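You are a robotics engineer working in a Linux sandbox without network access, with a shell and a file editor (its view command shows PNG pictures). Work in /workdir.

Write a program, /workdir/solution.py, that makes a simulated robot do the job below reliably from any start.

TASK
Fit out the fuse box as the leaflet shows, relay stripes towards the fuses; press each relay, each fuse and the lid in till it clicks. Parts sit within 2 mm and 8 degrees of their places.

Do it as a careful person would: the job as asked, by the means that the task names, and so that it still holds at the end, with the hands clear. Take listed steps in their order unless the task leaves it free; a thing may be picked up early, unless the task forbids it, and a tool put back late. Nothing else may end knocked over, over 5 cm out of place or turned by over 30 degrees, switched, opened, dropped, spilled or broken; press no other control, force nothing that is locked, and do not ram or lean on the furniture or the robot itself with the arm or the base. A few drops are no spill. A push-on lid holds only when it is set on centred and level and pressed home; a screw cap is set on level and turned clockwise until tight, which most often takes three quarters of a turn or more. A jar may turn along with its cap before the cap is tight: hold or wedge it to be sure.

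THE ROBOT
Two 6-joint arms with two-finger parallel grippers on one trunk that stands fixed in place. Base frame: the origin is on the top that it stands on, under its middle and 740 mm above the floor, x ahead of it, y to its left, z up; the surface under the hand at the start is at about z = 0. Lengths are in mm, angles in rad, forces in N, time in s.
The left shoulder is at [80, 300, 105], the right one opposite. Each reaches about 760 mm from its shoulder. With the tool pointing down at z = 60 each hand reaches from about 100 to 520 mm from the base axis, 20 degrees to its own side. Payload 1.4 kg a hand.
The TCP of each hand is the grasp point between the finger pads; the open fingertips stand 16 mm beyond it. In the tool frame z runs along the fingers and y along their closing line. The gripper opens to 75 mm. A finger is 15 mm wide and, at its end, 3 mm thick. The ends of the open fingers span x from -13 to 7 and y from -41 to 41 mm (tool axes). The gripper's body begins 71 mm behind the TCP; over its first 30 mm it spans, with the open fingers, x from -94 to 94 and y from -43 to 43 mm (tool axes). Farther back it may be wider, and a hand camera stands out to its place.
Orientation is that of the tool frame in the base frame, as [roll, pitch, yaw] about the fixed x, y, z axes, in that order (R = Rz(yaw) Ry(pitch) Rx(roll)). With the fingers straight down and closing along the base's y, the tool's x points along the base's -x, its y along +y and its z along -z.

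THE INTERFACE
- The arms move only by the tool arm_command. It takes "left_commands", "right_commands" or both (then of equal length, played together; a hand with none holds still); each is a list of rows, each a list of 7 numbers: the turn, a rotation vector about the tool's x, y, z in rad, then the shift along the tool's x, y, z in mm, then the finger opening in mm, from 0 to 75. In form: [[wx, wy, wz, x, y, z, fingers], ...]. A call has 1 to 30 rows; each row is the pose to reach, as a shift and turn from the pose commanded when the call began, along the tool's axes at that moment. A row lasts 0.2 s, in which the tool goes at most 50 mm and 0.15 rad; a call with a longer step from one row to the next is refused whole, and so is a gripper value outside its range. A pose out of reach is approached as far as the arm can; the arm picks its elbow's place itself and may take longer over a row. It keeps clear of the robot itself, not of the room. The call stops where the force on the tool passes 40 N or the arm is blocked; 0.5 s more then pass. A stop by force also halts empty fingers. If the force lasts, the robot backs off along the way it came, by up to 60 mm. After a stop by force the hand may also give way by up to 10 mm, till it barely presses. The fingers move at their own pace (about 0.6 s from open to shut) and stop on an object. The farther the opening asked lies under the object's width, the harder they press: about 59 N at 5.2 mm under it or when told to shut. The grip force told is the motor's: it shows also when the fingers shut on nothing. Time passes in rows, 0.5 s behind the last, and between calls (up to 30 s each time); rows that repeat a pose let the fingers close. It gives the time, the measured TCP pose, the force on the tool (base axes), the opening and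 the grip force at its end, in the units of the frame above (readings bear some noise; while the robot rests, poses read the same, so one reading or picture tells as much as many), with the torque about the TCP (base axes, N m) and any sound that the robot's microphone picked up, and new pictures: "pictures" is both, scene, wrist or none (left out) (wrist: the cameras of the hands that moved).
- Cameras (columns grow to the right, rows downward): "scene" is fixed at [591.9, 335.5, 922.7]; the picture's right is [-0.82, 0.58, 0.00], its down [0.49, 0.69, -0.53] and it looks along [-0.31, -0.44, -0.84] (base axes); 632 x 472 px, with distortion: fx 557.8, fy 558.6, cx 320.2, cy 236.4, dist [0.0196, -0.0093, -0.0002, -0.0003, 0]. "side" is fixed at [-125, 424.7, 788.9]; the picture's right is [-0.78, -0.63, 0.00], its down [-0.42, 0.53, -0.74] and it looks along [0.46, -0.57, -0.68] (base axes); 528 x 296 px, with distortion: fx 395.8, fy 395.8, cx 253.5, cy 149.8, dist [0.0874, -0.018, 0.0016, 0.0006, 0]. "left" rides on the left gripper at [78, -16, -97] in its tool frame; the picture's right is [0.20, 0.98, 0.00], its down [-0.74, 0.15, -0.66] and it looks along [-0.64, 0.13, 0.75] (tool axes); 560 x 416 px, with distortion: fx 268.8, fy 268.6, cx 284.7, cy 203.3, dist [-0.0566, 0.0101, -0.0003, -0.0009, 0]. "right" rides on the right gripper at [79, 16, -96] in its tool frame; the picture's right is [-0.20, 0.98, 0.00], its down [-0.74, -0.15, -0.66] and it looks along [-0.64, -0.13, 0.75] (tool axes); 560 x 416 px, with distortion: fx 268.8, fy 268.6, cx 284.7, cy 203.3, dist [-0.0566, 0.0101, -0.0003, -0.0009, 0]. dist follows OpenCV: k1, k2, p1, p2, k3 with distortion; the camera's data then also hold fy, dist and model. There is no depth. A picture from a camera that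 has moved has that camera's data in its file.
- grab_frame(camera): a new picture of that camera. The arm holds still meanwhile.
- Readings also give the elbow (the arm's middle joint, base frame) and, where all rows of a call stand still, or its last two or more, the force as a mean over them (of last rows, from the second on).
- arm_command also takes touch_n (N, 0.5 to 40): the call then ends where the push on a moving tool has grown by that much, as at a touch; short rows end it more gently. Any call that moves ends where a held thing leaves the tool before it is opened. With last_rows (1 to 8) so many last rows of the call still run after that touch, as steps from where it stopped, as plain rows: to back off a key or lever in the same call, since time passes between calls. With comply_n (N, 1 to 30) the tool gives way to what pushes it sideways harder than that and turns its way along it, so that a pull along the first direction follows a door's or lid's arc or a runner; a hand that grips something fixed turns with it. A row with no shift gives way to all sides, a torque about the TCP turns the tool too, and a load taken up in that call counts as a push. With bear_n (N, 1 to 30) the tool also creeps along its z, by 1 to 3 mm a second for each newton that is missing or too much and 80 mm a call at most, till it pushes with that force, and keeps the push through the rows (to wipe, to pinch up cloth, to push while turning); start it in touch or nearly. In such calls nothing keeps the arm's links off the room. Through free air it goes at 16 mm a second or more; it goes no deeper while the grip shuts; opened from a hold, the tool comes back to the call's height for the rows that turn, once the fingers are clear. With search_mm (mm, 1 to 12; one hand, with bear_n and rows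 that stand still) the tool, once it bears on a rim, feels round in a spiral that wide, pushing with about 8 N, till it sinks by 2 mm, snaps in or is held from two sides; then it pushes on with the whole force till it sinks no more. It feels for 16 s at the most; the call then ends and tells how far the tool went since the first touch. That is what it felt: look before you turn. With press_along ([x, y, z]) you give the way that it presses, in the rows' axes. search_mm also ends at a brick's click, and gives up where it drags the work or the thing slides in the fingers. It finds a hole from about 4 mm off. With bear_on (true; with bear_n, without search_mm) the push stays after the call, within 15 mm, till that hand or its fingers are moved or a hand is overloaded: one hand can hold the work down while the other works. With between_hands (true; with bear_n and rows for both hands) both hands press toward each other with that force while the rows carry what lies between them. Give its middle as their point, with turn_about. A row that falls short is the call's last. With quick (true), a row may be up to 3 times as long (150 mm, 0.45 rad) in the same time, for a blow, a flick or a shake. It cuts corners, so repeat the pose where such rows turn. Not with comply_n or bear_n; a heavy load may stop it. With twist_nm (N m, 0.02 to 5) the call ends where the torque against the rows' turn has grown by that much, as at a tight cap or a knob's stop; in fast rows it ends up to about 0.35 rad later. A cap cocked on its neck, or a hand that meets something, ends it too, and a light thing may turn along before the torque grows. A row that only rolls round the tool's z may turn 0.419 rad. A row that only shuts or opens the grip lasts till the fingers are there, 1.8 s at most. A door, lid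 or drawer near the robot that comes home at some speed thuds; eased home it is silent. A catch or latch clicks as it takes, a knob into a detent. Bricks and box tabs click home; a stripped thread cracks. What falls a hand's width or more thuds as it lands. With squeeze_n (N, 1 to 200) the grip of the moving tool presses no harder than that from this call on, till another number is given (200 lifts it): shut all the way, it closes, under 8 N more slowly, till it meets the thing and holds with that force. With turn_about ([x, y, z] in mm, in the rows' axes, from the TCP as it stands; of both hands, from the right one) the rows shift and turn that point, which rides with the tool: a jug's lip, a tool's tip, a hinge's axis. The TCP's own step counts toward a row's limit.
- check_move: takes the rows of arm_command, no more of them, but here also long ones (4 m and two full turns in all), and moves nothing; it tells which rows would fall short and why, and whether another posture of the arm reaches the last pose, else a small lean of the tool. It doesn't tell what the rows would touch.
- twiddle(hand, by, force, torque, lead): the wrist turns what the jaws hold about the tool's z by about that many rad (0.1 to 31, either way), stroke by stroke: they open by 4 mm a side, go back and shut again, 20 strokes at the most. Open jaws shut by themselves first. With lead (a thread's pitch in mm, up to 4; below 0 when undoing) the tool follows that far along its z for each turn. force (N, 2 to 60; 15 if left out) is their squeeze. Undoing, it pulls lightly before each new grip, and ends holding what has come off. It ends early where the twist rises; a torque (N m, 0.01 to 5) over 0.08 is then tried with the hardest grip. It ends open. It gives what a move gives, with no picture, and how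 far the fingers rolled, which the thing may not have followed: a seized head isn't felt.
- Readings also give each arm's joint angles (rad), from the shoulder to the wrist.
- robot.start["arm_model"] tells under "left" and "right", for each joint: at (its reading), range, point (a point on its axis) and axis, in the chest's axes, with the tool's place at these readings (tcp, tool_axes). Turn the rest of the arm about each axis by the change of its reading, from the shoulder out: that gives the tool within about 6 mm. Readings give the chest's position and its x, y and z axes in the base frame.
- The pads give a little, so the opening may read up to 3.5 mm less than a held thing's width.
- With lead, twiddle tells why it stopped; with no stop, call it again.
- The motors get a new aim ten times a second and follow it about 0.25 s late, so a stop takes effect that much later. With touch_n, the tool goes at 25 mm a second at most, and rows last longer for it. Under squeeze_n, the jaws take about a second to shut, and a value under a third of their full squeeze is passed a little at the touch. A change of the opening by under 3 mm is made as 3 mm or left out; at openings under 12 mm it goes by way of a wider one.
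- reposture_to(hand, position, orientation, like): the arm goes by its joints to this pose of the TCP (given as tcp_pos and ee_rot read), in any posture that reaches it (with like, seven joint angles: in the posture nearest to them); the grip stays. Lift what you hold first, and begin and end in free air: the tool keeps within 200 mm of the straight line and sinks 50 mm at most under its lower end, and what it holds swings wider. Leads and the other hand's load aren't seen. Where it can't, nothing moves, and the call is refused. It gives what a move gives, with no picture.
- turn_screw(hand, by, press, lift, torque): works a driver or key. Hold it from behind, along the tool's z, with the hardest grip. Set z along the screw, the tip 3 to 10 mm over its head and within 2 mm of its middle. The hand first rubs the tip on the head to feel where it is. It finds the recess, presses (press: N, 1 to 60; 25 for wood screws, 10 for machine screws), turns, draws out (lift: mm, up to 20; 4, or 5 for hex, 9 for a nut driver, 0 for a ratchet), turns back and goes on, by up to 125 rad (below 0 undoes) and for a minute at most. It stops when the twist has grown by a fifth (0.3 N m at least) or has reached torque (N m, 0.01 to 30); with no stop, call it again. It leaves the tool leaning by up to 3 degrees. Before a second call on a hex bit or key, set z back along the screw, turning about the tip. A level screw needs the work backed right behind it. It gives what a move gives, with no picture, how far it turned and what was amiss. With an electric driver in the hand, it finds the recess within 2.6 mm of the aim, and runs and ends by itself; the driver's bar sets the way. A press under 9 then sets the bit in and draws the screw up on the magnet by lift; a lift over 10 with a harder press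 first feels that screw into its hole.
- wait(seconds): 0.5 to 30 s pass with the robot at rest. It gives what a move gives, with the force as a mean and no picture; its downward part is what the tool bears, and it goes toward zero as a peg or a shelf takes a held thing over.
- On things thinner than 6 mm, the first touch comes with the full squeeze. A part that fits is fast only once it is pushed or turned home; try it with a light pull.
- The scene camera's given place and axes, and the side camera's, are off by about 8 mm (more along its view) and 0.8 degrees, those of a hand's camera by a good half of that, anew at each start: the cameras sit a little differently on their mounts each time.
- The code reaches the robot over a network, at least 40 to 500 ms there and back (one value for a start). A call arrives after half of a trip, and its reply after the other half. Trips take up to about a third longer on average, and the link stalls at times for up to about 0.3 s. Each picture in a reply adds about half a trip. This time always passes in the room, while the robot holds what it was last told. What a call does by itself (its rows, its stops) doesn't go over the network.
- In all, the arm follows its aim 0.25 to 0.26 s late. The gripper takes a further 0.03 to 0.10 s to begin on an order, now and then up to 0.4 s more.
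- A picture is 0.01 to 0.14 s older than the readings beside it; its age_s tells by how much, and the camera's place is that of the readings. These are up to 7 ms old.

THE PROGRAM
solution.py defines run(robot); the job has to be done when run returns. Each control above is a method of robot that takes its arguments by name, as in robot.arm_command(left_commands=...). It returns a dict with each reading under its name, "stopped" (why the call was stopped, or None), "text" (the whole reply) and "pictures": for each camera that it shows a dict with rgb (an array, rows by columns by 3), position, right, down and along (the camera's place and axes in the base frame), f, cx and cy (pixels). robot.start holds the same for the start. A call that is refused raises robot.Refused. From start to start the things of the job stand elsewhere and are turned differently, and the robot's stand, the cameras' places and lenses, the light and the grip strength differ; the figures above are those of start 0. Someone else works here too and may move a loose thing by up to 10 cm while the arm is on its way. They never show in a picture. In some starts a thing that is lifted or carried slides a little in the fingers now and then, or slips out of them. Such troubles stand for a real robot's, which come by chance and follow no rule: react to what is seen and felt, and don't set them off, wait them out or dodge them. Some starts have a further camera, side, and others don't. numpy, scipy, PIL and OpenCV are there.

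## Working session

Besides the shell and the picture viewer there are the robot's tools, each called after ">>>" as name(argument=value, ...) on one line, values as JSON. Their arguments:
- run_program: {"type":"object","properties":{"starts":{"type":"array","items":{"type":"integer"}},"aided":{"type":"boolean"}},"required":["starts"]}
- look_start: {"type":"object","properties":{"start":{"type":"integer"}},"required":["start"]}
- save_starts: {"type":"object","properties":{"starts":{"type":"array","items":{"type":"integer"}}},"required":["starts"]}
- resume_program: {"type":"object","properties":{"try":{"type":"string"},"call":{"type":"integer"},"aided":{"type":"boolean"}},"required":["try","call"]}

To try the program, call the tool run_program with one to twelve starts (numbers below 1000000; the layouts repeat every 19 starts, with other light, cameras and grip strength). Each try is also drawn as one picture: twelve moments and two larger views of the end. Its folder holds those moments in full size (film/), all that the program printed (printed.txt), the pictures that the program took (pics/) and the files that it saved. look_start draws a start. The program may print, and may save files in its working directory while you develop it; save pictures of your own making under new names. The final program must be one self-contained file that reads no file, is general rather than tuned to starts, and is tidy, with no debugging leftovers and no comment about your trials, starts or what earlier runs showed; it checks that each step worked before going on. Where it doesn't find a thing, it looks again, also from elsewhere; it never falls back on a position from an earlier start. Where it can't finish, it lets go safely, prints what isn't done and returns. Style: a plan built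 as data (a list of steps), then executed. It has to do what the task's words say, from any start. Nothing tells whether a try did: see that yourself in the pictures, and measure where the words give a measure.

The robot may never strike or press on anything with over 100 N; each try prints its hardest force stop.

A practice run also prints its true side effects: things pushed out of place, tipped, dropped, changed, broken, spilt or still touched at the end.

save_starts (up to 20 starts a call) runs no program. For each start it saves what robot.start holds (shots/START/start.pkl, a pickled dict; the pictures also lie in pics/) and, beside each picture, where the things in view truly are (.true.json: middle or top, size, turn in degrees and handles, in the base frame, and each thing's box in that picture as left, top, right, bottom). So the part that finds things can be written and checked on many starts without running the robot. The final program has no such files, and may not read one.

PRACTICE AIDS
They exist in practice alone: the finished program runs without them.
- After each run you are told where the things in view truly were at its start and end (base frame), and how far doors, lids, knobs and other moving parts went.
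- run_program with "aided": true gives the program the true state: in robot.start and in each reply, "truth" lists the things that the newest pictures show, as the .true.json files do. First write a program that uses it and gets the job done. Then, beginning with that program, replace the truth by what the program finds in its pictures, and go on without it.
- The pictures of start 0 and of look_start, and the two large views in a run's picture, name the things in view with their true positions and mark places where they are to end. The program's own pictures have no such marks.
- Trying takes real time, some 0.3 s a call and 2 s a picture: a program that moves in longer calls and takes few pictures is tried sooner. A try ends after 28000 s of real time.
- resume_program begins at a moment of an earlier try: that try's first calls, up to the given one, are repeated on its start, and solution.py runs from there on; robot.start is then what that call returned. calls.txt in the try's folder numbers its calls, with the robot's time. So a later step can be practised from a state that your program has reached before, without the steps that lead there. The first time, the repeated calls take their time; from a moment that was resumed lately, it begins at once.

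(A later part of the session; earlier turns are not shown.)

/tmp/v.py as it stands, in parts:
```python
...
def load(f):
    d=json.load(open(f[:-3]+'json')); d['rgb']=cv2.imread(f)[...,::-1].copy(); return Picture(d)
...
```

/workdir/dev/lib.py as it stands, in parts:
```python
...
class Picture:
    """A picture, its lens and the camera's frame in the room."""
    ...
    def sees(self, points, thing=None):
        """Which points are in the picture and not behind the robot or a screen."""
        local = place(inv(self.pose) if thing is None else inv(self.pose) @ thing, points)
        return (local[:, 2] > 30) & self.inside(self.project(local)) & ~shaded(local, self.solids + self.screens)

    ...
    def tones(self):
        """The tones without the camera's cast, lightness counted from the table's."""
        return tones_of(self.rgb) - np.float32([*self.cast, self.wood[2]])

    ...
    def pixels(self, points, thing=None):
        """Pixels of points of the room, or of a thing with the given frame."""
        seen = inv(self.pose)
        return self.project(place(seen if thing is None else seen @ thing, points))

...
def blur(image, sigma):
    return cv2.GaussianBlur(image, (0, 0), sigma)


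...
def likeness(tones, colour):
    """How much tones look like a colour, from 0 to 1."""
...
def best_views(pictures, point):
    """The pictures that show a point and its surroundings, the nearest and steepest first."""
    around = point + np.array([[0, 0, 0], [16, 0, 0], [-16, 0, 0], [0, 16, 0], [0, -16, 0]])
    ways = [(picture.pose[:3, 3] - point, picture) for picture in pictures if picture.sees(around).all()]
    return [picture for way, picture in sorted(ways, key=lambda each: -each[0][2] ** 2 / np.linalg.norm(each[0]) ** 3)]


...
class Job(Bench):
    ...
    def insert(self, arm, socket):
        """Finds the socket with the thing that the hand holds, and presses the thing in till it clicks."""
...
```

```bash
cd /workdir; cat src/j_job.py
```

```text
# ---------------------------------------------------------------- the work

PRESSES = (9, 15, 20, 24, 28, 32)  # N, one after the other till the thing clicks
HOVER = 48.0  # from where the hand works to where it comes and goes
BESIDE = np.array([2.2, 2.2])  # where a thing is sure to miss its socket
PECKS = 11  # at a socket, before the hand starts afresh
TRIES = 8  # for each step


def between_pads(thing, T, width):
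    """The frame T of a thing on the tool, as the closing pads square and centre it."""
    axis = abs(T[1, :3]).argmax()
    lean = np.cross(T[:3, axis] * np.sign(T[1, axis]), [0, 1, 0])
    middle = spot(T, SHAPES[thing.kind].middle)
    T = shift(*middle) @ frame([*lean, 0, 0, 0]) @ shift(*-middle) @ T
    return shift(y=-spot(T, [0, 0, (BODY[thing.kind][2] - width / 2) * (axis == 2)])[1]) @ T


class Search:
    """Where a socket lies from where it is seen, as odds that each peck changes."""

    def __init__(self, kind, last=None):
        self.places = np.stack(np.meshgrid(*[np.arange(-3.5, 3.51, 0.1)] * 2), -1)
        squares = (self.places ** 2).sum(-1)
        self.odds = np.exp(-squares / 0.5) + 0.04 * np.exp(-squares / 4)
        if last is not None:  # the errors of sight change little from one socket to the next
            self.odds += 0.4 * blur(last.odds, 4) * self.odds.sum() / last.odds.sum()
        self.play = np.array(PLAYS[kind])
        self.strays = [np.zeros(2)] * 2  # of the hand, from its aims

    @property
    def stray(self):
        return np.clip(np.mean(self.strays[-5:], 0), -1.5, 1.5)

    def catches(self, at):
        """For each place of the socket, how likely the thing goes in when it comes down at a point."""
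        return ramp(abs(self.places - at) - self.play, 0.3, -0.3).prod(-1)

    def missed(self, aim, at):
        self.odds *= 1 - 0.9 * self.catches(at)
        self.strays.append(at - aim)

    def hit(self, aim):
        self.odds *= blur(self.catches(aim + self.stray), 4) + 0.01

    def best(self):
        """The aim that promises most."""
        chances = cv2.filter2D(self.odds, -1, blur(self.catches(0), 2), borderType=cv2.BORDER_CONSTANT)
        return self.places.reshape(-1, 2)[chances.argmax()] - self.stray


class Job(Bench):
    """The steps of the plan and the moves that they are made of."""

    def __init__(self, robot):
        super().__init__(robot)
        self.lid_rest = None  # the frame from which the lid was taken
        self.searches = {}  # the last one for each kind of thing

    def holds(self, arm):
        """Whether the fingers are shut on something."""
        return arm.jaws == 0 and arm.opening > 4

    def shut(self, arm, thing, T, width):
        """Shuts the fingers on a thing whose frame in the room is T."""
        self.grip(arm, 0)
        tall = BODY[thing.kind][2]
        if width == tall + PINS[thing.kind] and arm.opening < tall + 2:  # a finger has passed over the pins
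            width = tall
        if not -3.5 < arm.opening - width < 2:
            missed = arm.opening
            self.grip(arm, min(width + 12, OPEN))
            raise Trouble(f"the fingers shut to {missed:.0f} mm on the {thing}")
        arm.load = Thing(thing.colour, between_pads(thing, inv(arm.tool) @ T, width))

    def check_load(self, arm, picture=None):
        """Makes sure that the hand still holds its thing, and sees where it sits between the fingers."""
        if not self.holds(arm):
            raise Trouble(f"the {arm.load} has left the fingers")
        picture = picture or self.picture(arm)
        T, share = locate_held(picture, arm.load, arm.tool)
        if share > 0.35:
            arm.load.T = T
            if not arm.load.striped:
                arm.load.read_stripe(picture, arm.tool @ T)
        return share

    def follow(self, arm, thing):
        """Looks again at a thing that the hand hovers over, if enough of it can be seen from there."""
        picture = self.picture(arm).screen(self.stands() + self.loose((thing, self.lid)), -1.5)
        shape = SHAPES[thing.kind]
        shown, shares = picture.sees(shape.rim, thing.T), shape.outline(picture, thing.T)[2]
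        if shares @ shown < 0.4 * shares.sum():
            return
        x, y, yaw = grid(*[np.arange(-7.5, 7.6, 1.25)] * 2, rad(np.arange(-6, 7, 3)))
        frames = planar(thing.middle[0] + x, thing.middle[1] + y, yaw) @ shift(*-thing.middle[:2]) @ thing.T
        scores = outline_scores(picture, thing.kind, thing.colour, frames, shown) - 0.008 * np.hypot(x, y)
        T, share = fit_resting(picture, thing.kind, thing.colour, frames[scores.argmax()])
        if share < 0.15 and not self.upset:  # when this recurs, it is a glare that hides the thing
            raise Trouble(f"the {thing} is no longer where it was")
        if share > 0.42:
            thing.T = T

    def reach_for(self, thing, grip):
        """Brings the fingers down to a resting thing."""
        arm = grip.arm
        self.park(self.other(arm))
        self.grip(arm, grip.opening)
        self.travel(arm, arm.over(thing.T @ grip.frame, HOVER))
        self.follow(arm, thing)
        tips = lowest(thing.T @ grip.frame, finger_pair(grip.opening))
        top = thing.middle[2] + (abs(thing.T[2, :3]) * SHAPES[thing.kind].half).sum()
        over = shift(z=max(top + 6, 26) - tips)
        self.ease(arm, over @ thing.T @ grip.frame)
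        astray = gap(arm.tool, over @ thing.T @ grip.frame)[0] > 4
        if astray:
            self.anchor(arm)
        if astray or grip.score < 4:
            self.follow(arm, thing)
            self.ease(arm, over @ thing.T @ grip.frame)
        goal = thing.T @ grip.frame
        stop = self.ease(arm, shift(z=-0.5) @ goal, 7)
        if stop or arm.tool[2, 3] > goal[2, 3] + 4.5:
            raise Trouble(f"the fingers met something above the {thing}")

    def nudge(self, part, grip):
        """Pushes a part out into the open with the shut fingers."""
        arm = grip.arm
        self.reach_for(part, grip)
        start = shift(z=-4) @ part.T @ grip.frame  # so that they brush the table
        if not (self.line(arm, start, 6) or self.line(arm, shift(*(NUDGE + STANDOFF) * grip.way) @ start, 6)):
            self.line(arm, shift(*NUDGE * grip.way) @ start, 6)
            part.T = shift(*NUDGE * grip.way) @ part.T
        self.rise(arm, 50)

    def sound(self, lid, grip):
        """Feels with the fingertips how high the lid lies, as it may have come off its board."""
        arm, goal = grip.arm, lid.T @ grip.frame
        self.grip(arm, grip.opening)
        self.travel(arm, arm.over(goal, HOVER))
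        self.ease(arm, shift(z=-14) @ goal, 5)
        lid.T = shift(z=arm.tool[2, 3] - goal[2, 3] + 1.5) @ lid.T
        self.rise(arm, 50)

    def pick(self, thing, grip):
        """Takes a resting thing and lifts it."""
        arm = grip.arm
        self.reach_for(thing, grip)
        self.shut(arm, thing, thing.T, grip.width)
        self.parts = [part for part in self.parts if part is not thing]
        self.lid = None if thing is self.lid else self.lid
        self.rise(arm, 55)
        self.check_load(arm)

    def lay_down(self, arm):
        """Lays the part that the hand holds on a free place of the table, or the lid where it was."""
        self.park(self.other(arm))
        thing = arm.load
        bed = self.lid_rest @ inv(thing.T) if thing.kind == "lid" else choose_bed(self, arm)
        self.travel(arm, arm.over(bed, HOVER), then=bed)
        self.line(arm, bed, 9)
        T = arm.tool @ thing.T
        self.grip(arm, min(arm.opening + 16, OPEN))
        arm.load = None
        if thing.kind == "lid":
            self.lid = Thing(thing.colour, self.lid_rest)
        else:
            ground = planar(*spot(T, SHAPES[thing.kind].middle)[:2], math.atan2(-T[1, 2], -T[0, 2]))
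            self.parts.append(Thing(thing.colour, ground @ rests(thing.kind)["flat"]))
        self.rise(arm, 50)

    def fetch(self, colour):
        """Gets a part into the left hand, held so that the right hand can take it by its head."""
        for moves in range(7):
            part = self.pick_out(colour)
            grips = choose_grips(self, part, self.arms)
            least = min(2, grips[0].score - 2) if grips else 0
            grip = self.first_possible(part, [grip for grip in grips if grip.ready and grip.score > least] + grips)
            if grip is None or grip.score < 1.5 and moves < 2:
                grip = self.first_possible(part, choose_nudges(self, part)) or grip
            if grip is None:
                part, grip = self.in_the_way(part)
            if grip.way is not None:
                self.nudge(part, grip)
                continue
            self.pick(part, grip)
            if grip.ready and part.colour == colour:
                return
            self.lay_down(grip.arm)
        raise Trouble(f"the {colour} {KINDS[colour]} doesn't come to lie handily")

    def first_possible(self, part, grips):
        """The first of the grips on a part to which the robot finds a way, or None."""
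        failures = 0
        for grip in grips:
            arm, goal = grip.arm, part.T @ grip.frame
            if barred_room(arm, arm.joints(shift(z=[0, HOVER]) @ goal)).min() > 0 and failures < 15:
                try:
                    self.park(self.other(arm))
                    self.grip(arm, grip.opening)
                    self.way_to(arm, arm.over(goal, HOVER), then=goal)
                    return grip
                except Trouble:
                    failures += 1
        return None

    def in_the_way(self, part):
        """A neighbour that keeps the fingers from a part, and a grip on it."""
        for other in sorted(self.parts, key=lambda each: np.linalg.norm(each.middle - part.middle))[1:3]:
            if other.near(part, 70):
                other = self.inspect(other)
                grip = self.first_possible(other, choose_grips(self, other, self.arms)) if other else None
                if grip is not None:
                    return other, grip
        raise Trouble(f"the fingers can't get at the {part}")

    def offer(self, socket):
        """Brings the hands together; gives the right one's grip and the part's frame as that hand sees it."""
        left, right = self.arms
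        part = left.load
        for tries in range(5):
            closing = int(abs(part.T[1, 0]) > 0.7)
            grip = head_grip(right, part.kind, self.box @ socket, closing)
            self.grip(right, BODY[part.kind][closing] + 15)
            holds = [part.T] + [part.T @ turn(2, math.pi)] * (part.kind == "fuse")
            meetings = [(*choose_meeting(self, (inv(T), grip)), T) for T in holds]
            meeting, ease, part.T = max(meetings, key=lambda each: min(each[1], 0.3) - each[0][2, 3] / 1500)
            if ease < 0.15 - 0.03 * tries:
                self.routes += 1
                continue
            self.travel(left, meeting @ inv(part.T))
            self.check_load(left)
            if gap(left.tool @ part.T, meeting)[1] > rad(45):
                continue
            self.travel(right, left.tool @ part.T @ grip @ shift(z=-55))
            self.line(right, left.tool @ part.T @ grip @ shift(z=-32))
            picture = self.picture(right)
            T, share = locate_offered(picture, part, left.tool @ part.T)
            if share < 0.4:
                T = left.tool @ part.T
            seen = find_stripe(picture, T) if part.kind == "relay" else T
            if seen is not None and gap(seen, T)[1] < rad(45):
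                return grip, seen
            self.line(right, right.tool @ shift(z=-35))
            self.park(right)
            if seen is None:
                raise Trouble("the relay's stripe can't be made out")
            part.T, part.striped = part.T @ turn(2, yaw_of(inv(T) @ seen)), True
        raise Trouble("no place for the hands to meet")

    def hand_over(self, socket):
        """Passes the part from the left hand to the right one."""
        left, right = self.arms
        part, width = left.load, left.opening
        grip, T = self.offer(socket)
        stop = self.ease(right, T @ grip, 8)
        miss = right.tool[:3, 3] - (T @ grip)[:3, 3]
        if not stop and 2.5 < np.linalg.norm(miss) < 8:
            stop = self.ease(right, shift(*-0.7 * miss) @ T @ grip, 8)
        if stop or gap(right.tool, T @ grip)[0] > 4 or not self.holds(left):
            raise Trouble("the right hand didn't get round the part")
        self.shut(right, part, T, BODY[part.kind][abs(grip[:3, 1]).argmax()])
        left.load, right.load.striped = None, True
        self.grip(left, width + 14)
        self.line(left, left.tool @ shift(z=-50))
        self.park(left)
        self.check_load(right)

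    def sight(self, arm, socket):
        """The frame at which the held thing would touch its socket, as the hand's camera sees it now, or None."""
        picture = self.picture(arm)
        self.check_load(arm, picture)
        if arm.load.kind == "lid":  # it dims the print, and needs no fine aim
            return self.box @ socket @ shift(z=STROKE["lid"])
        usable = self.usable(picture, self.box)
        box, count, _ = track_print(picture, self.box, usable, (5, 3, 1.5), np.r_[rad([0.4] * 3), [2] * 3])
        return box @ socket @ shift(z=STROKE[arm.load.kind]) if count > max(30, 0.45 * usable.sum()) else None

    def hover(self, arm, socket):
        """Brings the thing close over its socket; gives what sight does."""
        for _ in range(3):
            self.travel(arm, arm.over(self.box @ socket @ inv(arm.load.T), STROKE[arm.load.kind] + HOVER))
            mouth = self.sight(arm, socket)
            if mouth is not None:
                self.ease(arm, mouth @ shift(z=8 + DROOP[arm.load.kind]) @ inv(arm.load.T))
                mouth = self.sight(arm, socket)
            if mouth is not None:
                return mouth
            self.rise(arm, 45)
            self.find_box(arm)
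        raise Trouble("the socket can't be made out")

    def peck(self, arm, mouth, at):
        """Sets the thing down lightly at a point of the socket's mouth, the first joint's play taken up to one side."""
        def rows(heights):
            return arm.joints(mouth @ shift(*at, np.add(heights, DROOP[arm.load.kind])) @ inv(arm.load.T))

        aside = rows([2, 3.5, 3.5])
        aside[1:, 0] -= 6 * PLAY
        sinking = np.r_[3, 3, np.linspace(2.5, 0.2, 14)]
        if self.send(arm, aside) or self.send(arm, rows(sinking), 14, rows([-1, -2.5, -4, -5])):
            raise Trouble("the hand met something at the socket")

    def height(self, arm, mouth):
        return (inv(mouth) @ arm.tool @ arm.load.T)[2, 3]

    def feel(self, arm, socket):
        """As sight, while the thing stands on the box: that tells how far from the camera it is."""
        mouth = self.sight(arm, socket)
        if mouth is None:
            raise Trouble("the box is no longer where it was")
        ray = spot(arm.tool @ arm.load.T, SHAPES[arm.load.kind].middle) - (arm.tool @ arm.mount)[:3, 3]
        ray = mouth[:3, 2] if arm.load.kind == "lid" else ray
        return shift(*ray * self.height(arm, mouth) / (ray @ mouth[:3, 2])) @ mouth

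    def first_touch(self, arm, socket, mouth):
        """Sets a part down beside its socket; gives what feel does."""
        for _ in range(3):
            self.peck(arm, mouth, BESIDE)
            stands, mouth = self.height(arm, mouth) > -2.5, self.feel(arm, socket)
            if stands:
                break
        return mouth

    def insert(self, arm, socket):
        """Finds the socket with the thing that the hand holds, and presses the thing in till it clicks."""
        thing, self.clicked = arm.load, False
        search = self.searches[thing.kind] = Search(thing.kind, self.searches.get(thing.kind))
        for _ in range(2):
            mouth = self.hover(arm, socket)
            if thing.kind != "lid":
                mouth = self.first_touch(arm, socket, mouth)
            for _ in range(PECKS):
                aim = search.best()
                self.peck(arm, mouth, aim)
                if self.press(arm, mouth):
                    search.hit(aim)
                    break
                mouth = self.feel(arm, socket)
                search.missed(aim, (inv(mouth) @ arm.tool @ thing.T)[:2, 3])
            for _ in range(2):
                if not self.clicked and self.height(arm, mouth) < -5:  # it is jammed, and a fresh grip frees it
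                    self.grip(arm, arm.opening + 8)
                    self.grip(arm, 0)
                    self.press(arm, mouth)
            if self.clicked:
                return
            self.rise(arm, 45)
        raise Trouble(f"the {thing} doesn't go in")

    def bear(self, arm, mouth, force):
        """Keeps the thing upright where it is, and bears down on it with a force."""
        thing = arm.load
        T = mouth @ shift(*(inv(mouth) @ arm.tool @ thing.T)[:3, 3]) @ inv(thing.T)
        start, goal = self.aimed(arm), arm.pressing(T, spot(thing.T, [0, 0, -5]), force)
        way = np.linspace(start, np.clip(goal, JOINT_LOW, JOINT_HIGH), 4 + int(abs(goal - start).max() / 0.1))[1:]
        return self.send(arm, np.vstack([way, np.tile(way[-1], (4, 1))]), 7)

    def press(self, arm, mouth):
        """Presses ever harder till the thing clicks, if it sinks in at all, and lets up; tells whether it sank in."""
        for force in PRESSES:
            stop = self.bear(arm, mouth, force)
            sunk = self.clicked or self.height(arm, mouth) < -1.3 - 0.08 * force
            if stop or self.clicked or not sunk or not self.holds(arm):
                break
        self.bear(arm, mouth, 2)
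        if self.clicked:
            self.bear(arm, mouth, 0)
        return sunk

    def let_go(self, arm, socket):
        """Leaves the hand's thing in its socket, and makes sure that it doesn't pop out again."""
        thing = Thing(arm.load.colour, socket)
        self.seated.append(thing)
        self.grip(arm, arm.opening + 10)
        arm.load = None
        self.rise(arm, 45)
        if not self.clicked:
            self.seated.remove(thing)
            self.fallen = True
            raise Trouble(f"the {thing} has come loose again")

    def fit(self, colour, number):
        """Puts a relay or a fuse into the socket with this number."""
        socket = SOCKETS[KINDS[colour]][number - 1]
        if any(part.T is socket for part in self.seated):
            return
        self.fetch(colour)
        self.hand_over(socket)
        self.insert(self.right, socket)
        self.let_go(self.right, socket)

    def close(self):
        """Presses the lid onto the box."""
        arm = self.right
        if any(part.kind == "lid" for part in self.seated):
            return
        self.park(self.left)
        self.grip(arm, OPEN)
        self.find_box(arm)
        self.inspect_lid()
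        grip, socket = lid_grip(self, self.lid)
        if self.upset:
            self.sound(self.lid, grip)
        self.lid_rest = self.lid.T
        self.pick(self.lid, grip)
        self.insert(arm, socket)
        self.let_go(arm, socket)

    def withdraw(self):
        """Takes the hands out of the way, empty."""
        self.recover()
        for arm in self.arms:
            self.park(arm)

    def recover(self):
        """After trouble: gets the hands free and empty."""
        for arm in self.arms:
            if arm.load is not None and not self.holds(arm):
                arm.load, self.fallen = None, True
        for arm in (self.right, self.left):
            if self.room_at(arm)(arm.q) < 15:
                near = self.room_at(arm, alone=True)(arm.q) > 15
                if near:
                    self.line(arm, arm.tool @ shift(z=-45))
                else:
                    self.rise(arm, 45)
        for arm in self.arms:
            if arm.load is not None:
                self.lay_down(arm)


PLAN = ([("find the things", Job.survey, ())]
        + [(f"relay {k}, {colour}", Job.fit, (colour, k)) for k, colour in enumerate(RELAYS, 1)]
        + [(f"fuse {k}, {colour}", Job.fit, (colour, k)) for k, colour in enumerate(FUSES, 1)]
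        + [("lid", Job.close, ()), ("hands clear", Job.withdraw, ())])


def attempt(job, name, step, arguments):
    """Does a step, trying again after trouble; tells whether it got done."""
    for tries in range(TRIES):
        job.upset = tries > 0
        try:
            if job.upset:
                job.recover()
            step(job, *arguments)
            return True
        except (Trouble, ValueError, RuntimeError, cv2.error) as trouble:  # a fit to a poor picture may break down
            print(f"{name}: {trouble}")
    return False


def run(robot):
    job = Job(robot)
    for done, (name, step, arguments) in enumerate(PLAN):
        if not attempt(job, name, step, arguments):
            attempt(job, "letting go", Job.withdraw, ())
            print("Not done:", "; ".join(name for name, _, _ in PLAN[done:-1]))
            return
    print("All relays, all fuses and the lid have clicked home.")
```

```bash
cd /workdir; cat src/g_scene.py; sed -n 1,140p src/c_sight.py; cat /tmp/v.py; cat runs/042_start144/printed.txt | tail -20; cat runs/042_start146/printed.txt | tail
```

```text
# ------------------------------------------------------------ finding things

class Thing:
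    """A part or the lid. Its frame is in the room while it rests, on the tool while it is held."""

    def __init__(self, colour, T, fit=1.0):
        self.colour, self.kind, self.T, self.fit = colour, KINDS[colour], T, fit
        self.striped = self.kind != "relay"  # whether it is known which way round it is

    def __str__(self):
        return "lid" if self.kind == "lid" else f"{self.colour} {self.kind}"

    def read_stripe(self, picture, T):
        """Turns a relay's frame to its stripe, if the picture shows that at T."""
        scores = stripe_scores(picture, T)
        if scores.max() > 0.15:
            self.T, self.striped = self.T @ turn(2, scores.argmax() * math.pi / 2), True

    @property
    def middle(self):
        return spot(self.T, SHAPES[self.kind].middle)

    @property
    def sunk(self):
        """Whether it stands in a slot of the holder."""
        return self.T[2, 2] > 0.7 and abs(self.T[2, 3] - HOLDER[2]) < 5

    @property
    def level(self):
        """The height of its lowest point."""
        return min(T[2, 3] - abs(T[2, :3]) @ half for T, half in self.blocks())

    def near(self, other, reach=20):
        return np.linalg.norm(self.middle - other.middle) < reach

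    def agrees(self, other):
        """Whether another look has found the same thing at the same place, its head the same way."""
        return self.colour == other.colour and self.near(other, 10) and self.T[:3, 2] @ other.T[:3, 2] > 0.95

    def blocks(self):
        thick, wide, tall = BODY[self.kind]
        x, y = {"fuse": (1, 12.5), "relay": (10, 10), "lid": (60, 135)}[self.kind]
        return [block(self.T, [-thick / 2, -wide / 2, 0], [thick / 2, wide / 2, tall]),
                block(self.T, [-x, -y, -PINS[self.kind]], [x, y, 0])]

    def balls(self):
        return block_balls(self.blocks(), 12 if self.kind == "lid" else 5)


class Chart:
    """A square of the table seen from above: rows along y, columns along x."""

    def __init__(self, middle, half, step):
        self.corner, self.step = np.array(middle[:2], float) - half + step / 2, step
        spans = zip(self.corner, np.broadcast_to(half, 2))
        self.x, self.y = np.meshgrid(*(start + np.arange(0, 2 * h, step) for start, h in spans))

    def around(self, point, radius):
        """Which cells lie within a radius of a point."""
        return np.hypot(self.x - point[0], self.y - point[1]) < radius

    def views(self, pictures, heights):
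        """For each picture: where the cells at these heights are in it, and how good its view of them is."""
        points = np.stack(np.broadcast_arrays(self.x, self.y, heights), -1).reshape(-1, 3)
        for picture in pictures:
            local = place(inv(picture.pose), points)
            lengths = np.linalg.norm(local, axis=1)
            steep = (picture.pose[2, 3] - points[:, 2]) / lengths
            at = picture.project(local).reshape(*self.x.shape, 2).astype(np.float32)
            worth = (steep * 300 / lengths) ** 4 * (steep > 0.55) * (local[:, 2] > 0.55 * lengths) * (lengths < 560)
            if worth.any():
                yield picture, at, (worth.reshape(self.x.shape) * sample(picture.free, at)).astype(np.float32)

    def merge(self, pictures, heights, measure):
        """The mean over all views of a measure that is taken of each picture's tones on the chart."""
        total = 0 * np.atleast_3d(measure(np.zeros(self.x.shape + (3,), np.float32)))
        weight = np.full(self.x.shape + (1,), 1e-3, np.float32)
        for picture, at, worth in self.views(pictures, heights):
            total = total + np.atleast_3d(measure(sample(picture.tones, at))) * worth[..., None]
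            weight += worth[..., None]
        return total / weight

    def match(self, image, shapes, yaws, where=True):
        """For each yaw, the best place for a pattern of rectangles as a score and a frame, the best first."""
        reach = max(math.hypot(abs(x) + a, abs(y) + b) for x, y, a, b, _ in shapes)
        size = 2 * math.ceil(reach / self.step) + 1
        pattern = drawing([size * self.step / 2] * 2, self.step, shapes)
        pattern /= pattern[pattern > 0].sum()
        found = []
        for yaw in yaws:
            turning = cv2.getRotationMatrix2D((size // 2, size // 2), -math.degrees(yaw), 1)
            turned = cv2.warpAffine(pattern, turning, (size, size))
            scores = cv2.filter2D(image, -1, turned, borderType=cv2.BORDER_CONSTANT)
            _, score, _, cell = cv2.minMaxLoc(scores * where)
            found.append((score, planar(*self.corner + np.array(cell) * self.step, yaw)))
        return sorted(found, key=lambda each: -each[0])


TABLE = (340, -70), np.array([370, 590])  # the middle and half size of what the arms can reach
ALL_ROUND = rad(np.arange(0, 360, 4))


def within(T, x, y, low, high):
    """Which places lie in a rectangle that is given in the frame T."""
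    local = place(inv(T), np.stack([x, y, 0 * x], -1))[..., :2]
    return ((local > low) & (local < high)).all(-1)


def find_box(picture, usable):
    """Seeks the box all over a picture whose own place may be known only roughly; gives what track_print does."""
    chart = Chart(picture.at_height([picture.centre - [0, 60]], BOX_HEIGHT)[0], 330, 2.5)

    def lines(tones):
        light, plain = tones[..., 2], blur(likeness(tones, "metal"), 2)
        return np.clip(blur(light, 0.8) - blur(light, 2), -0.05, 0.1) * plain * ramp(blur(light, 5), 0.3, -0.2)

    image = chart.merge([picture], BOX_HEIGHT, lines)[..., 0]
    shapes = [(x, y, a + (value > 0), b + (value > 0), value) for x, y, a, b, value in print_shapes()]
    for _, ground in chart.match(image, shapes, ALL_ROUND)[:4]:
        guess = shift(z=BOX_HEIGHT) @ ground
        box, count, weight = seek_print(picture, guess, np.ones(len(PRINT_POINTS), bool), 48)
        if box[2, 2] > 0.97 and count > max(0.6 * usable(box).sum(), 60):
            slipped = max(track_print(picture, box @ shift(x), usable(box @ shift(x)))[1] for x in (-62, 62))
            if count > 1.08 * slipped:
                return box, count, weight
    return None, 0, None


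def find_holder(pictures):
    """The frame under the middle of the board that holds parts, or None."""
    def holes(tones):
        dark = cv2.morphologyEx(tones[..., 2], cv2.MORPH_BLACKHAT, np.ones((27, 27)))
        return ramp(dark, 0.1, 0.6) * ramp(blur(tones[..., 1], 12), 0.1, 0.25)

    slots = SLOTS["fuse"] + SLOTS["relay"]
    rims = [(x, y, a + 4, b + 4, -0.3) for x, y, a, b in slots]
    shapes = [(0, 0, 110, 85, -0.05)] + rims + [(*slot, 1) for slot in slots]
    chart = Chart(*TABLE, 2)
    _, T = chart.match(chart.merge(pictures, HOLDER[2], holes)[..., 0], shapes, ALL_ROUND)[0]
    chart, yaws = Chart(T[:2, 3], 165, 1), yaw_of(T) + rad(np.arange(-3, 3.1, 0.5))
    score, T = chart.match(chart.merge(pictures, HOLDER[2], holes)[..., 0], shapes, yaws)[0]
    return T if score > 0.25 else None


def find_leaflet(pictures):
    """The frame in the middle of the leaflet's foot, x pointing behind it, or None; it stands at the back."""
    chart = Chart(*TABLE, 3)
    image = chart.merge(pictures, 0, lambda tones: likeness(tones, "metal") * ramp(tones[..., 2], -0.6, -0.1))[..., 0]
    shapes, yaws = [(6, 0, 24, 240, -1), (15, 0, 15, 210, 1)], rad(np.arange(-30, 31, 1.5))
    score, T = chart.match(image, shapes, yaws, chart.x > TABLE[0][0])[0]
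    return T if score > 0.45 else None


def find_lid(pictures, floor):
    """The lid where it waits on the table, or None: a lone black bar on a sheet that dulls the wood."""
    def marks(tones):
        dark = ramp(cv2.morphologyEx(tones[..., 2], cv2.MORPH_BLACKHAT, np.ones((13, 13))), 0.1, 0.5)
        return np.dstack([dark * likeness(tones, "black"), np.clip(warmth(tones), 0, 0.6), np.ones_like(dark)])

    chart, found = Chart(*TABLE, 2.5), []
    room = (floor(chart.x, chart.y, True) == 0) & (chart.x > 100) & (np.hypot(chart.x - 60, chart.y + 300) < 600)
    room, images = cv2.erode(np.float32(room), np.ones((25, 25))), chart.merge(pictures, LID_TOP + 10, marks)
    halves = np.array([(18, 46), (55, 125), (68, 143), (95, 170)])
    for _ in range(4):
        score, T = chart.match(images[..., 0] * room, [(0, 0, 22, 50, -0.35), (0, 0, 7, 35, 1)], ALL_ROUND[:45])[0]
        if score < 0.2:
            break
        handle, sheet, rim, around = (within(T, chart.x, chart.y, -half, half) for half in halves)
        sums = [images[cells].sum(0) for cells in (sheet & ~handle, around & ~rim)]
        (clutter, inner, _), (_, outer, _) = (each / (each[2] + 1) for each in sums)
        found.append((score + 2 * min(outer - inner, 0.2) - 4 * clutter, T))
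        room[handle] = 0
    score, T = max(found, key=lambda each: each[0], default=(0, None))
    return Thing("black", shift(z=LID_TOP) @ T) if score > 0.55 else None


def find_parts(pictures, chart, floor, slots, colours, tumbled):
    """What may be parts of these colours; floor(x, y) is the height that they rest at, NaN where none can."""
    heights = floor(chart.x, chart.y)
    radii = np.hypot(*np.meshgrid(*[np.arange(-16, 17) * chart.step] * 2))
    disc, ring = (radii < 10).astype(np.float32), ((radii > 25) & (radii < 32)).astype(np.float32)
    plain = {"grey", "white"} <= set(colours)  # these two are sought as one

    def marks(tones, colour):
        if not (tumbled and colour in SHADES):
            return likeness(tones, colour)
        light = cv2.morphologyEx(tones[..., 2], cv2.MORPH_OPEN, np.ones((5, 5)))
        lighter = ramp(cv2.morphologyEx(light, cv2.MORPH_TOPHAT, np.ones((25, 25))), 0.05, 0.25)
        return likeness(tones, colour) * np.where(heights < BOX_HEIGHT, 1, lighter)  # the box is grey, too

    for kind in ("fuse", "relay"):
        own = [colour for colour in colours if KINDS[colour] == kind and not (plain and colour == "white")]
        if not own:
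            continue
        tops = top_height(kind, np.nan_to_num(heights))
        images = chart.merge(pictures, tops, lambda tones: np.dstack([marks(tones, colour) for colour in own]))
        for colour, image in zip(own, np.moveaxis(images, -1, 0)):
            blobs = cv2.filter2D(image, -1, disc / disc.sum() - 1.6 * ring / ring.sum()) * np.isfinite(heights)
            for _ in range(10 if colour in SHADES else 20):
                cell = np.unravel_index(blobs.argmax(), blobs.shape)
                if blobs[cell] < 0.15:
                    break
                point = np.array([chart.x[cell], chart.y[cell], tops[cell]])
                around = chart.around(point, 20)
                blobs[around] = 0
                views, levels = best_views(pictures, point)[:2], np.unique(heights[around & np.isfinite(heights)])
                fits = [examine(picture, colour, point, levels, floor, slots(kind), tumbled) for picture in views]
                if fits:
                    T = max(fits, key=lambda each: each[1])[0]
                    name = grey_or_white(views, T) if plain and colour == "grey" else colour
                    yield Thing(name, T, np.mean([share for _, share in fits]))


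def top_height(kind, level):
    """How high a part that rests at a level shows most of itself."""
    return level + (23 if kind == "relay" else np.where(level == HOLDER[2], 18, 7))


def examine(picture, colour, point, levels, floor, slots, tumbled):
    """The frame of a part that shows at a point and rests at one of the levels, and how well it fits.

    Only where one may have `tumbled` is it taken to stand on its head or its pins.
    """
    kind, fits = KINDS[colour], []
    for level in levels:
        near = np.r_[picture.at_height(picture.pixels([point]), top_height(kind, level))[0, :2], level]
        T, share = locate(picture, kind, colour, near, ["flat"], slots)
        if tumbled and share < 0.25:
            T, share = locate(picture, kind, colour, near, ["inverted", "upright"])
            share -= 0.2
        floats = abs(floor(*spot(T, SHAPES[kind].middle)[:2, None])[0] - level) > 1
        fits.append((T, share * (not floats)))
    return max(fits, key=lambda each: each[1])


def best_views(pictures, point):
    """The pictures that show a point and its surroundings, the nearest and steepest first."""
    around = point + np.array([[0, 0, 0], [16, 0, 0], [-16, 0, 0], [0, 16, 0], [0, -16, 0]])
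    ways = [(picture.pose[:3, 3] - point, picture) for picture in pictures if picture.sees(around).all()]
    return [picture for way, picture in sorted(ways, key=lambda each: -each[0][2] ** 2 / np.linalg.norm(each[0]) ** 3)]


# ---------------------------------------------------------------- pictures

WOOD = np.array([0.14, 0.32])  # redness and warmth of the table


def tones_of(rgb):
    """Redness, warmth and lightness of each pixel, all logarithmic."""
    mix = np.float32([[1, 0.5, 1 / 3], [-1, 0.5, 1 / 3], [0, -1, 1 / 3]])
    return np.log(blur(rgb.astype(np.float32), 0.7) + 12) @ mix


class Picture:
    """A picture, its lens and the camera's frame in the room."""

    screens = []  # the solids of things that may hide others

    def __init__(self, data, pose=None):
        self.rgb = np.asarray(data["rgb"])
        self.focal = np.array([data["f"], data.get("fy", data["f"])])
        self.centre = np.array([data["cx"], data["cy"]])
        self.dist = np.array(data.get("dist", [0] * 5), float)
        if pose is None:
            u, _, v = np.linalg.svd(np.c_[data["right"], data["down"], data["along"]])
            pose = shift(*data["position"])
            pose[:3, :3] = u @ v
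        self.pose = pose
        self.solids = []  # the robot's, in the camera's frame
        self.cast = np.zeros(2)

    def sees(self, points, thing=None):
        """Which points are in the picture and not behind the robot or a screen."""
        local = place(inv(self.pose) if thing is None else inv(self.pose) @ thing, points)
        return (local[:, 2] > 30) & self.inside(self.project(local)) & ~shaded(local, self.solids + self.screens)

    def screen(self, blocks, rim):
        """Takes it that these blocks, each with a rim round it, hide what is behind them."""
        self.screens = [solid(place(inv(self.pose) @ T, CORNERS * np.maximum(half + rim, 0.2))) for T, half in blocks]
        return self

    def free(self):
        """1 where the picture doesn't show the robot."""
        height, width = self.rgb.shape[:2]
        rows, columns = grid(np.arange(1.5, height, 4), np.arange(1.5, width, 4))
        far = 2000 * self.rays(np.c_[columns, rows]) @ self.pose[:3, :3]
        mask = (~shaded(far, self.solids)).reshape(len(np.unique(rows)), -1).astype(np.float32)
        mask = cv2.resize(cv2.erode(mask, np.ones((3, 3))), (width, height), interpolation=cv2.INTER_NEAREST)
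        mask[[0, -1]] = mask[:, [0, -1]] = 0
        return mask

    def wood(self):
        """The tones of the table in this picture."""
        tones = tones_of(self.rgb)[::3, ::3][self.free[::3, ::3] > 0]
        wooden = (abs(tones - [0.22, 0.45, 5]) < [0.22, 0.35, 1.1]).all(1)
        return np.median(tones[wooden], 0) if wooden.sum() > 200 else np.array([*WOOD + self.cast, 4.8])

    def tones(self):
        """The tones without the camera's cast, lightness counted from the table's."""
        return tones_of(self.rgb) - np.float32([*self.cast, self.wood[2]])

    def project(self, local):
        """Pixels of points that are given in the camera's frame."""
        depth = np.maximum(local[..., 2], 1.0)
        x, y = local[..., 0] / depth, local[..., 1] / depth
        r = np.minimum(x * x + y * y, 3)
        k1, k2, p1, p2, k3 = self.dist
        g = 1 + r * (k1 + r * (k2 + r * k3))
        bent = np.stack([x * g + 2 * p1 * x * y + p2 * (r + 2 * x * x),
                         y * g + p1 * (r + 2 * y * y) + 2 * p2 * x * y], -1)
        return bent * self.focal + self.centre

    def pixels(self, points, thing=None):
        """Pixels of points of the room, or of a thing with the given frame."""
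        seen = inv(self.pose)
        return self.project(place(seen if thing is None else seen @ thing, points))

    def rays(self, pixels):
        lens = np.array([[self.focal[0], 0, self.centre[0]], [0, self.focal[1], self.centre[1]], [0, 0, 1]])
        flat = cv2.undistortPoints(np.array(pixels, float).reshape(-1, 1, 2), lens, self.dist).reshape(-1, 2)
        return np.c_[flat, np.ones(len(flat))] @ self.pose[:3, :3].T

    def at_height(self, pixels, z):
        rays = self.rays(pixels)
        return self.pose[:3, 3] + rays * (z - self.pose[2, 3]) / np.minimum(rays[:, 2:], -1e-3)

    def inside(self, pixels, rim=3):
        size = np.array(self.rgb.shape[1::-1])
        return ((pixels > rim) & (pixels < size - 1 - rim)).all(-1)

    def flatten(self, image, plane, half, step):
        """The image as it lies on the xy plane of a frame: rows along y, columns along x."""
        x, y = np.meshgrid(*(np.arange(step / 2 - h, h, step) for h in half))
        return sample(image, self.pixels(np.stack([x, y, 0 * x], -1).reshape(-1, 3), plane).reshape(*x.shape, 2))

    def across(self, thing, points, ways):
        """Pixels of points on a thing's lines, and the lines' normals in the picture."""
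        at = self.pixels(points, thing)
        along = self.pixels(points + 0.3 * ways, thing) - at
        along /= np.linalg.norm(along, axis=-1, keepdims=True) + 1e-9
        return at, np.stack([along[..., 1], -along[..., 0]], -1)


def solid(points):
    """The planes that enclose the points, as rows of an outward normal and an offset."""
    return np.unique(ConvexHull(points).equations.round(5), axis=0)


def shaded(points, solids):
    """Which points a solid hides from the origin."""
    out = np.zeros(len(points), bool)
    for planes in solids:
        slopes = points @ planes[:, :3].T + 1e-9
        cuts = -planes[:, 3] / slopes
        out |= np.where(slopes < 0, cuts, 0).max(1, initial=0) < np.where(slopes > 0, cuts, 1).min(1, initial=1)
    return out


def sample(image, pixels, how=cv2.INTER_LINEAR):
    pixels = np.clip(pixels, -1e4, 1e4).astype(np.float32)
    return cv2.remap(image, pixels[..., 0], pixels[..., 1], how, borderMode=cv2.BORDER_REPLICATE)


def blur(image, sigma):
    return cv2.GaussianBlur(image, (0, 0), sigma)


def profiles(image, at, normals, reach):
    """Values across lines, four to the pixel, out to `reach` pixels on both sides."""
    steps = np.arange(-reach, reach + 0.01, 0.25)
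    return sample(image, at[:, None] + normals[:, None] * steps[:, None], cv2.INTER_CUBIC)


def peaks(response):
    """Offset from the middle, in pixels, and height of the peak of each profile."""
    rows = np.arange(len(response))
    k = np.clip(response.argmax(1), 2, response.shape[1] - 3)
import sys,json,glob; sys.path.insert(0,'/workdir/dev')
from lib import *
np.set_printoptions(precision=1,suppress=True)
def load(f):
    d=json.load(open(f[:-3]+'json')); d['rgb']=cv2.imread(f)[...,::-1].copy(); return Picture(d)
ims=[]
for n in (111,115,122,124):
    p=load('/workdir/runs/042_start144/pics/%d_left.png'%n); ims.append(cv2.resize(p.rgb,(420,312))); T=p.pose@inv(MOUNTS['left']); print(n,T[:3,3],T[:3,2].round(2).tolist(),T[:3,1].round(2).tolist())
rows=[np.hstack(ims)]
C=np.array([146,286,6.]); L=[]
for f in sorted(glob.glob('/workdir/runs/042_start146/pics/*png')):
    if 'scene' in f or 'side' in f: continue
    p=load(f)
    if p.sees(C[None])[0]:
        w=p.pose[:3,3]-C; L.append((-w[2]**2/np.linalg.norm(w)**3,f,p,w))
L.sort(key=lambda e:e[0]); print(len(L))
for chunk in (L[:40:5],L[40:200:20]):
    ims=[]
    for _,f,p,w in chunk:
        im=cv2.resize(cv2.getRectSubPix(p.rgb,(140,140),tuple(map(float,p.pixels([C])[0]))),(210,210)); cv2.putText(im,f.split('/')[-1][:-4]+' %.0f %.2f'%(np.linalg.norm(w),w[2]/np.linalg.norm(w)),(2,12),0,.42,(255,0,255),1); ims.append(im)
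    ims+=[np.zeros((210,210,3),np.uint8)]*(8-len(ims)); rows.append(np.hstack(ims))
cv2.imwrite('/workdir/v/a.png',np.vstack(rows)[...,::-1])
relay 1, grey: the fingers met something above the grey relay
relay 1, grey: the fingers met something above the grey relay
relay 1, grey: the fingers met something above the grey relay
relay 1, grey: the fingers met something above the grey relay
relay 1, grey: the fingers met something above the grey relay
relay 1, grey: the fingers met something above the grey relay
relay 1, grey: the fingers met something above the grey relay
relay 1, grey: the fingers met something above the grey relay
Not done: relay 1, grey; relay 2, white; relay 3, grey; relay 4, teal; fuse 1, red; fuse 2, yellow; fuse 3, green; fuse 4, blue; fuse 5, yellow; fuse 6, orange; fuse 7, green; fuse 8, red; lid
fuse 5, yellow: no yellow fuse is to be seen
fuse 5, yellow: no yellow fuse is to be seen
fuse 5, yellow: no yellow fuse is to be seen
fuse 5, yellow: no yellow fuse is to be seen
fuse 5, yellow: no yellow fuse is to be seen
fuse 5, yellow: no yellow fuse is to be seen
fuse 5, yellow: no yellow fuse is to be seen
fuse 5, yellow: no yellow fuse is to be seen
Not done: fuse 5, yellow; fuse 6, orange; fuse 7, green; fuse 8, red; lid
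```

```bash
cd /workdir; cat > /tmp/y.py <<'E'
import sys,pickle,glob; sys.path.insert(0,'/workdir/dev')
from lib import *
import lib,t_parts
np.set_printoptions(precision=2,suppress=True,linewidth=200)
fn='/workdir/runs/043_start146/d/0089_loose.pkl'
pics,corner,found,holder,box,truth=pickle.load(open(fn,'rb'))
C=np.array([146,286,6.])
ims=[]
for p in best_views(pics,C)[:6]:
    c=p.pixels([C])[0]; w=p.pose[:3,3]-C
    t=cv2.getRectSubPix(p.tones,(60,60),tuple(map(float,c))) if False else p.tones[int(c[1])-30:int(c[1])+30,int(c[0])-30:int(c[0])+30]
    rgb=p.rgb[int(c[1])-30:int(c[1])+30,int(c[0])-30:int(c[0])+30]
    if rgb.shape[:2]!=(60,60): continue
    print(np.linalg.norm(w).round(),'cast',p.cast,'wood',p.wood)
    k=np.unravel_index(blur(t[...,1],2).argmax(),(60,60))
    print('  fuse',rgb[k],t[k],' wood',np.median(rgb.reshape(-1,3),0),np.median(t.reshape(-1,3),0), 'like',likeness(t,'yellow')[k])
    ims.append(np.vstack([cv2.resize(rgb,(240,240),interpolation=cv2.INTER_NEAREST),cv2.resize(np.uint8(np.dstack([likeness(t,'yellow')]*3)*255),(240,240),interpolation=cv2.INTER_NEAREST),cv2.resize(np.uint8(np.dstack([np.clip(t[...,1],0,1)]*3)*255),(240,240),interpolation=cv2.INTER_NEAREST)]))
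cv2.imwrite('/workdir/v/a.png',np.hstack(ims)[...,::-1])
E
python3 /tmp/y.py; grep -n "cast" src/*.py
```

```text
src/a_geo.py:40:    x, y, z = np.broadcast_arrays(x, y, z)
src/c_sight.py:30:        self.cast = np.zeros(2)
src/c_sight.py:58:        return np.median(tones[wooden], 0) if wooden.sum() > 200 else np.array([*WOOD + self.cast, 4.8])
src/c_sight.py:62:        """The tones without the camera's cast, lightness counted from the table's."""
src/c_sight.py:63:        return tones_of(self.rgb) - np.float32([*self.cast, self.wood[2]])
src/d_arm.py:47:        self.casts = []  # the colour cast of its camera's pictures
src/f_rig.py:180:            arm.casts.append(picture.wood[:2] - WOOD)
src/f_rig.py:181:        picture.cast = np.median(arm.casts, 0)
src/g_scene.py:57:        spans = zip(self.corner, np.broadcast_to(half, 2))
src/g_scene.py:66:        points = np.stack(np.broadcast_arrays(self.x, self.y, heights), -1).reshape(-1, 3)Traceback (most recent call last):
  File "/tmp/y.py", line 18, in <module>
    cv2.imwrite('/workdir/v/a.png',np.hstack(ims)[...,::-1])
                                   ~~~~~~~~~^^^^^
    return _nx.concatenate(arrs, 1, dtype=dtype, casting=casting)
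           ~~~~~~~~~~~~~~~^^^^^^^^^^^^^^^^^^^^^^^^^^^^^^^^^^^^^^^
ValueError: need at least one array to concatenate
```

View /workdir/v/a.png

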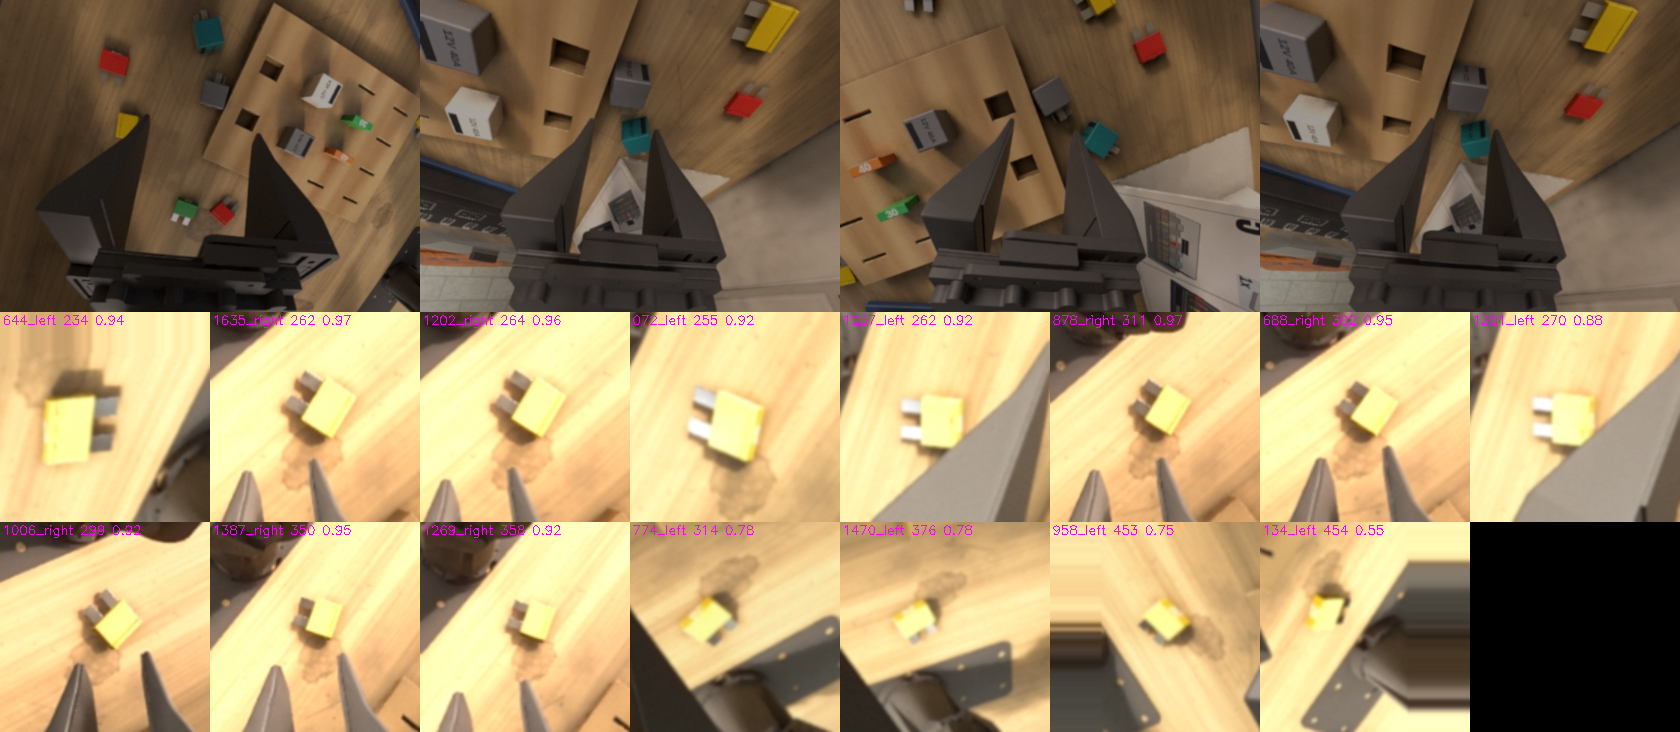

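```bash
cd /workdir; cat > /tmp/y.py <<'E'
import sys,pickle,glob,json; sys.path.insert(0,'/workdir/dev')
from lib import *
import lib
np.set_printoptions(precision=2,suppress=True,linewidth=200)
fn='/workdir/runs/043_start146/d/0089_loose.pkl'
pics,corner,found,holder,box,truth=pickle.load(open(fn,'rb'))
C=np.array([146,286,6.])
print(len(pics),[ (p.arm.name if hasattr(p,'arm') else '', p.pixels([C])[0]) for p in pics if p.sees(C[None])[0]], len(best_views(pics,C)))
casts={}
for p in pics: casts[round(float(p.cast[0]),2),round(float(p.cast[1]),2)]=1
print(list(casts))
def load(f):
    d=json.load(open(f[:-3]+'json')); d['rgb']=cv2.imread(f)[...,::-1].copy(); return Picture(d)
ims=[]
for n in '644_left 1635_right 072_left 878_right 1387_right 774_left'.split():
    p=load('/workdir/runs/042_start146/pics/%s.png'%n); p.cast=pics[-1 if 'left' in n else 0].cast
    c=p.pixels([C])[0]
    P=lambda a: cv2.copyMakeBorder(a,40,40,40,40,cv2.BORDER_REPLICATE)[int(c[1])+5:int(c[1])+75,int(c[0])+5:int(c[0])+75]
    t,rgb=P(p.tones),P(p.rgb)
    k=np.unravel_index((blur(rgb[...,1]*1.-rgb[...,2],3)).argmax(),(70,70))
    print(n,'cast',p.cast,'wood',p.wood)
    print('  fuse',k,rgb[k],t[k],' wood',np.median(rgb.reshape(-1,3),0),np.median(t.reshape(-1,3),0), 'like',likeness(t,'yellow')[k])
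    R=lambda a:cv2.resize(a,(280,280),interpolation=cv2.INTER_NEAREST)
    ims.append(np.vstack([R(rgb),R(np.uint8(np.dstack([likeness(t,'yellow')]*3)*255)),R(np.uint8(np.dstack([np.clip(t[...,1],0,1)]*3)*255))]))
cv2.imwrite('/workdir/v/a.png',np.hstack(ims)[...,::-1])
E
python3 /tmp/y.py
```

```text
30 [('', array([ 42.31, 343.38])), ('', array([266.83, 324.96])), ('', array([326.76, 255.93])), ('', array([499.08, 400.85])), ('', array([471.67, 316.93]))] 0
[(0.04, 0.08), (0.06, 0.1), (0.08, 0.09), (0.06, 0.09), (0.03, 0.08), (0.02, 0.03), (0.03, 0.06), (0.04, 0.09), (0.07, 0.09), (0.07, 0.1)]
644_left cast [0.07 0.09] wood [0.13 0.32 4.9 ]
  fuse (np.int64(30), np.int64(0)) [255 255 149] [-0.07  0.43  0.51]  wood [254. 233. 161.] [0.01 0.3  0.51] like 0.0
1635_right cast [0.04 0.08] wood [0.22 0.43 5.05]
  fuse (np.int64(43), np.int64(46)) [251 252 127] [-0.04  0.54  0.33]  wood [255. 242. 162.] [0.01 0.3  0.38] like 0.016766379
072_left cast [0.07 0.09] wood [0.18 0.44 4.92]
  fuse (np.int64(59), np.int64(45)) [253 237 103] [-0.01  0.69  0.37]  wood [255. 232. 162.] [0.02 0.29 0.5 ] like 0.75294894
878_right cast [0.04 0.08] wood [0.21 0.42 4.98]
  fuse (np.int64(41), np.int64(45)) [255 253 136] [-0.02  0.52  0.4 ]  wood [254. 226. 154.] [0.07 0.33 0.41] like 0.032686222
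1387_right cast [0.04 0.08] wood [0.16 0.37 4.97]
  fuse (np.int64(35), np.int64(46)) [245 243 129] [-0.03  0.47  0.42]  wood [255. 238. 164.] [0.02 0.29 0.46] like 0.0
774_left cast [0.07 0.09] wood [0.18 0.42 4.93]
  fuse (np.int64(22), np.int64(17)) [245 213  75] [0.06 0.9  0.23]  wood [247. 213. 148.] [0.05 0.3  0.42] like 1.0
```

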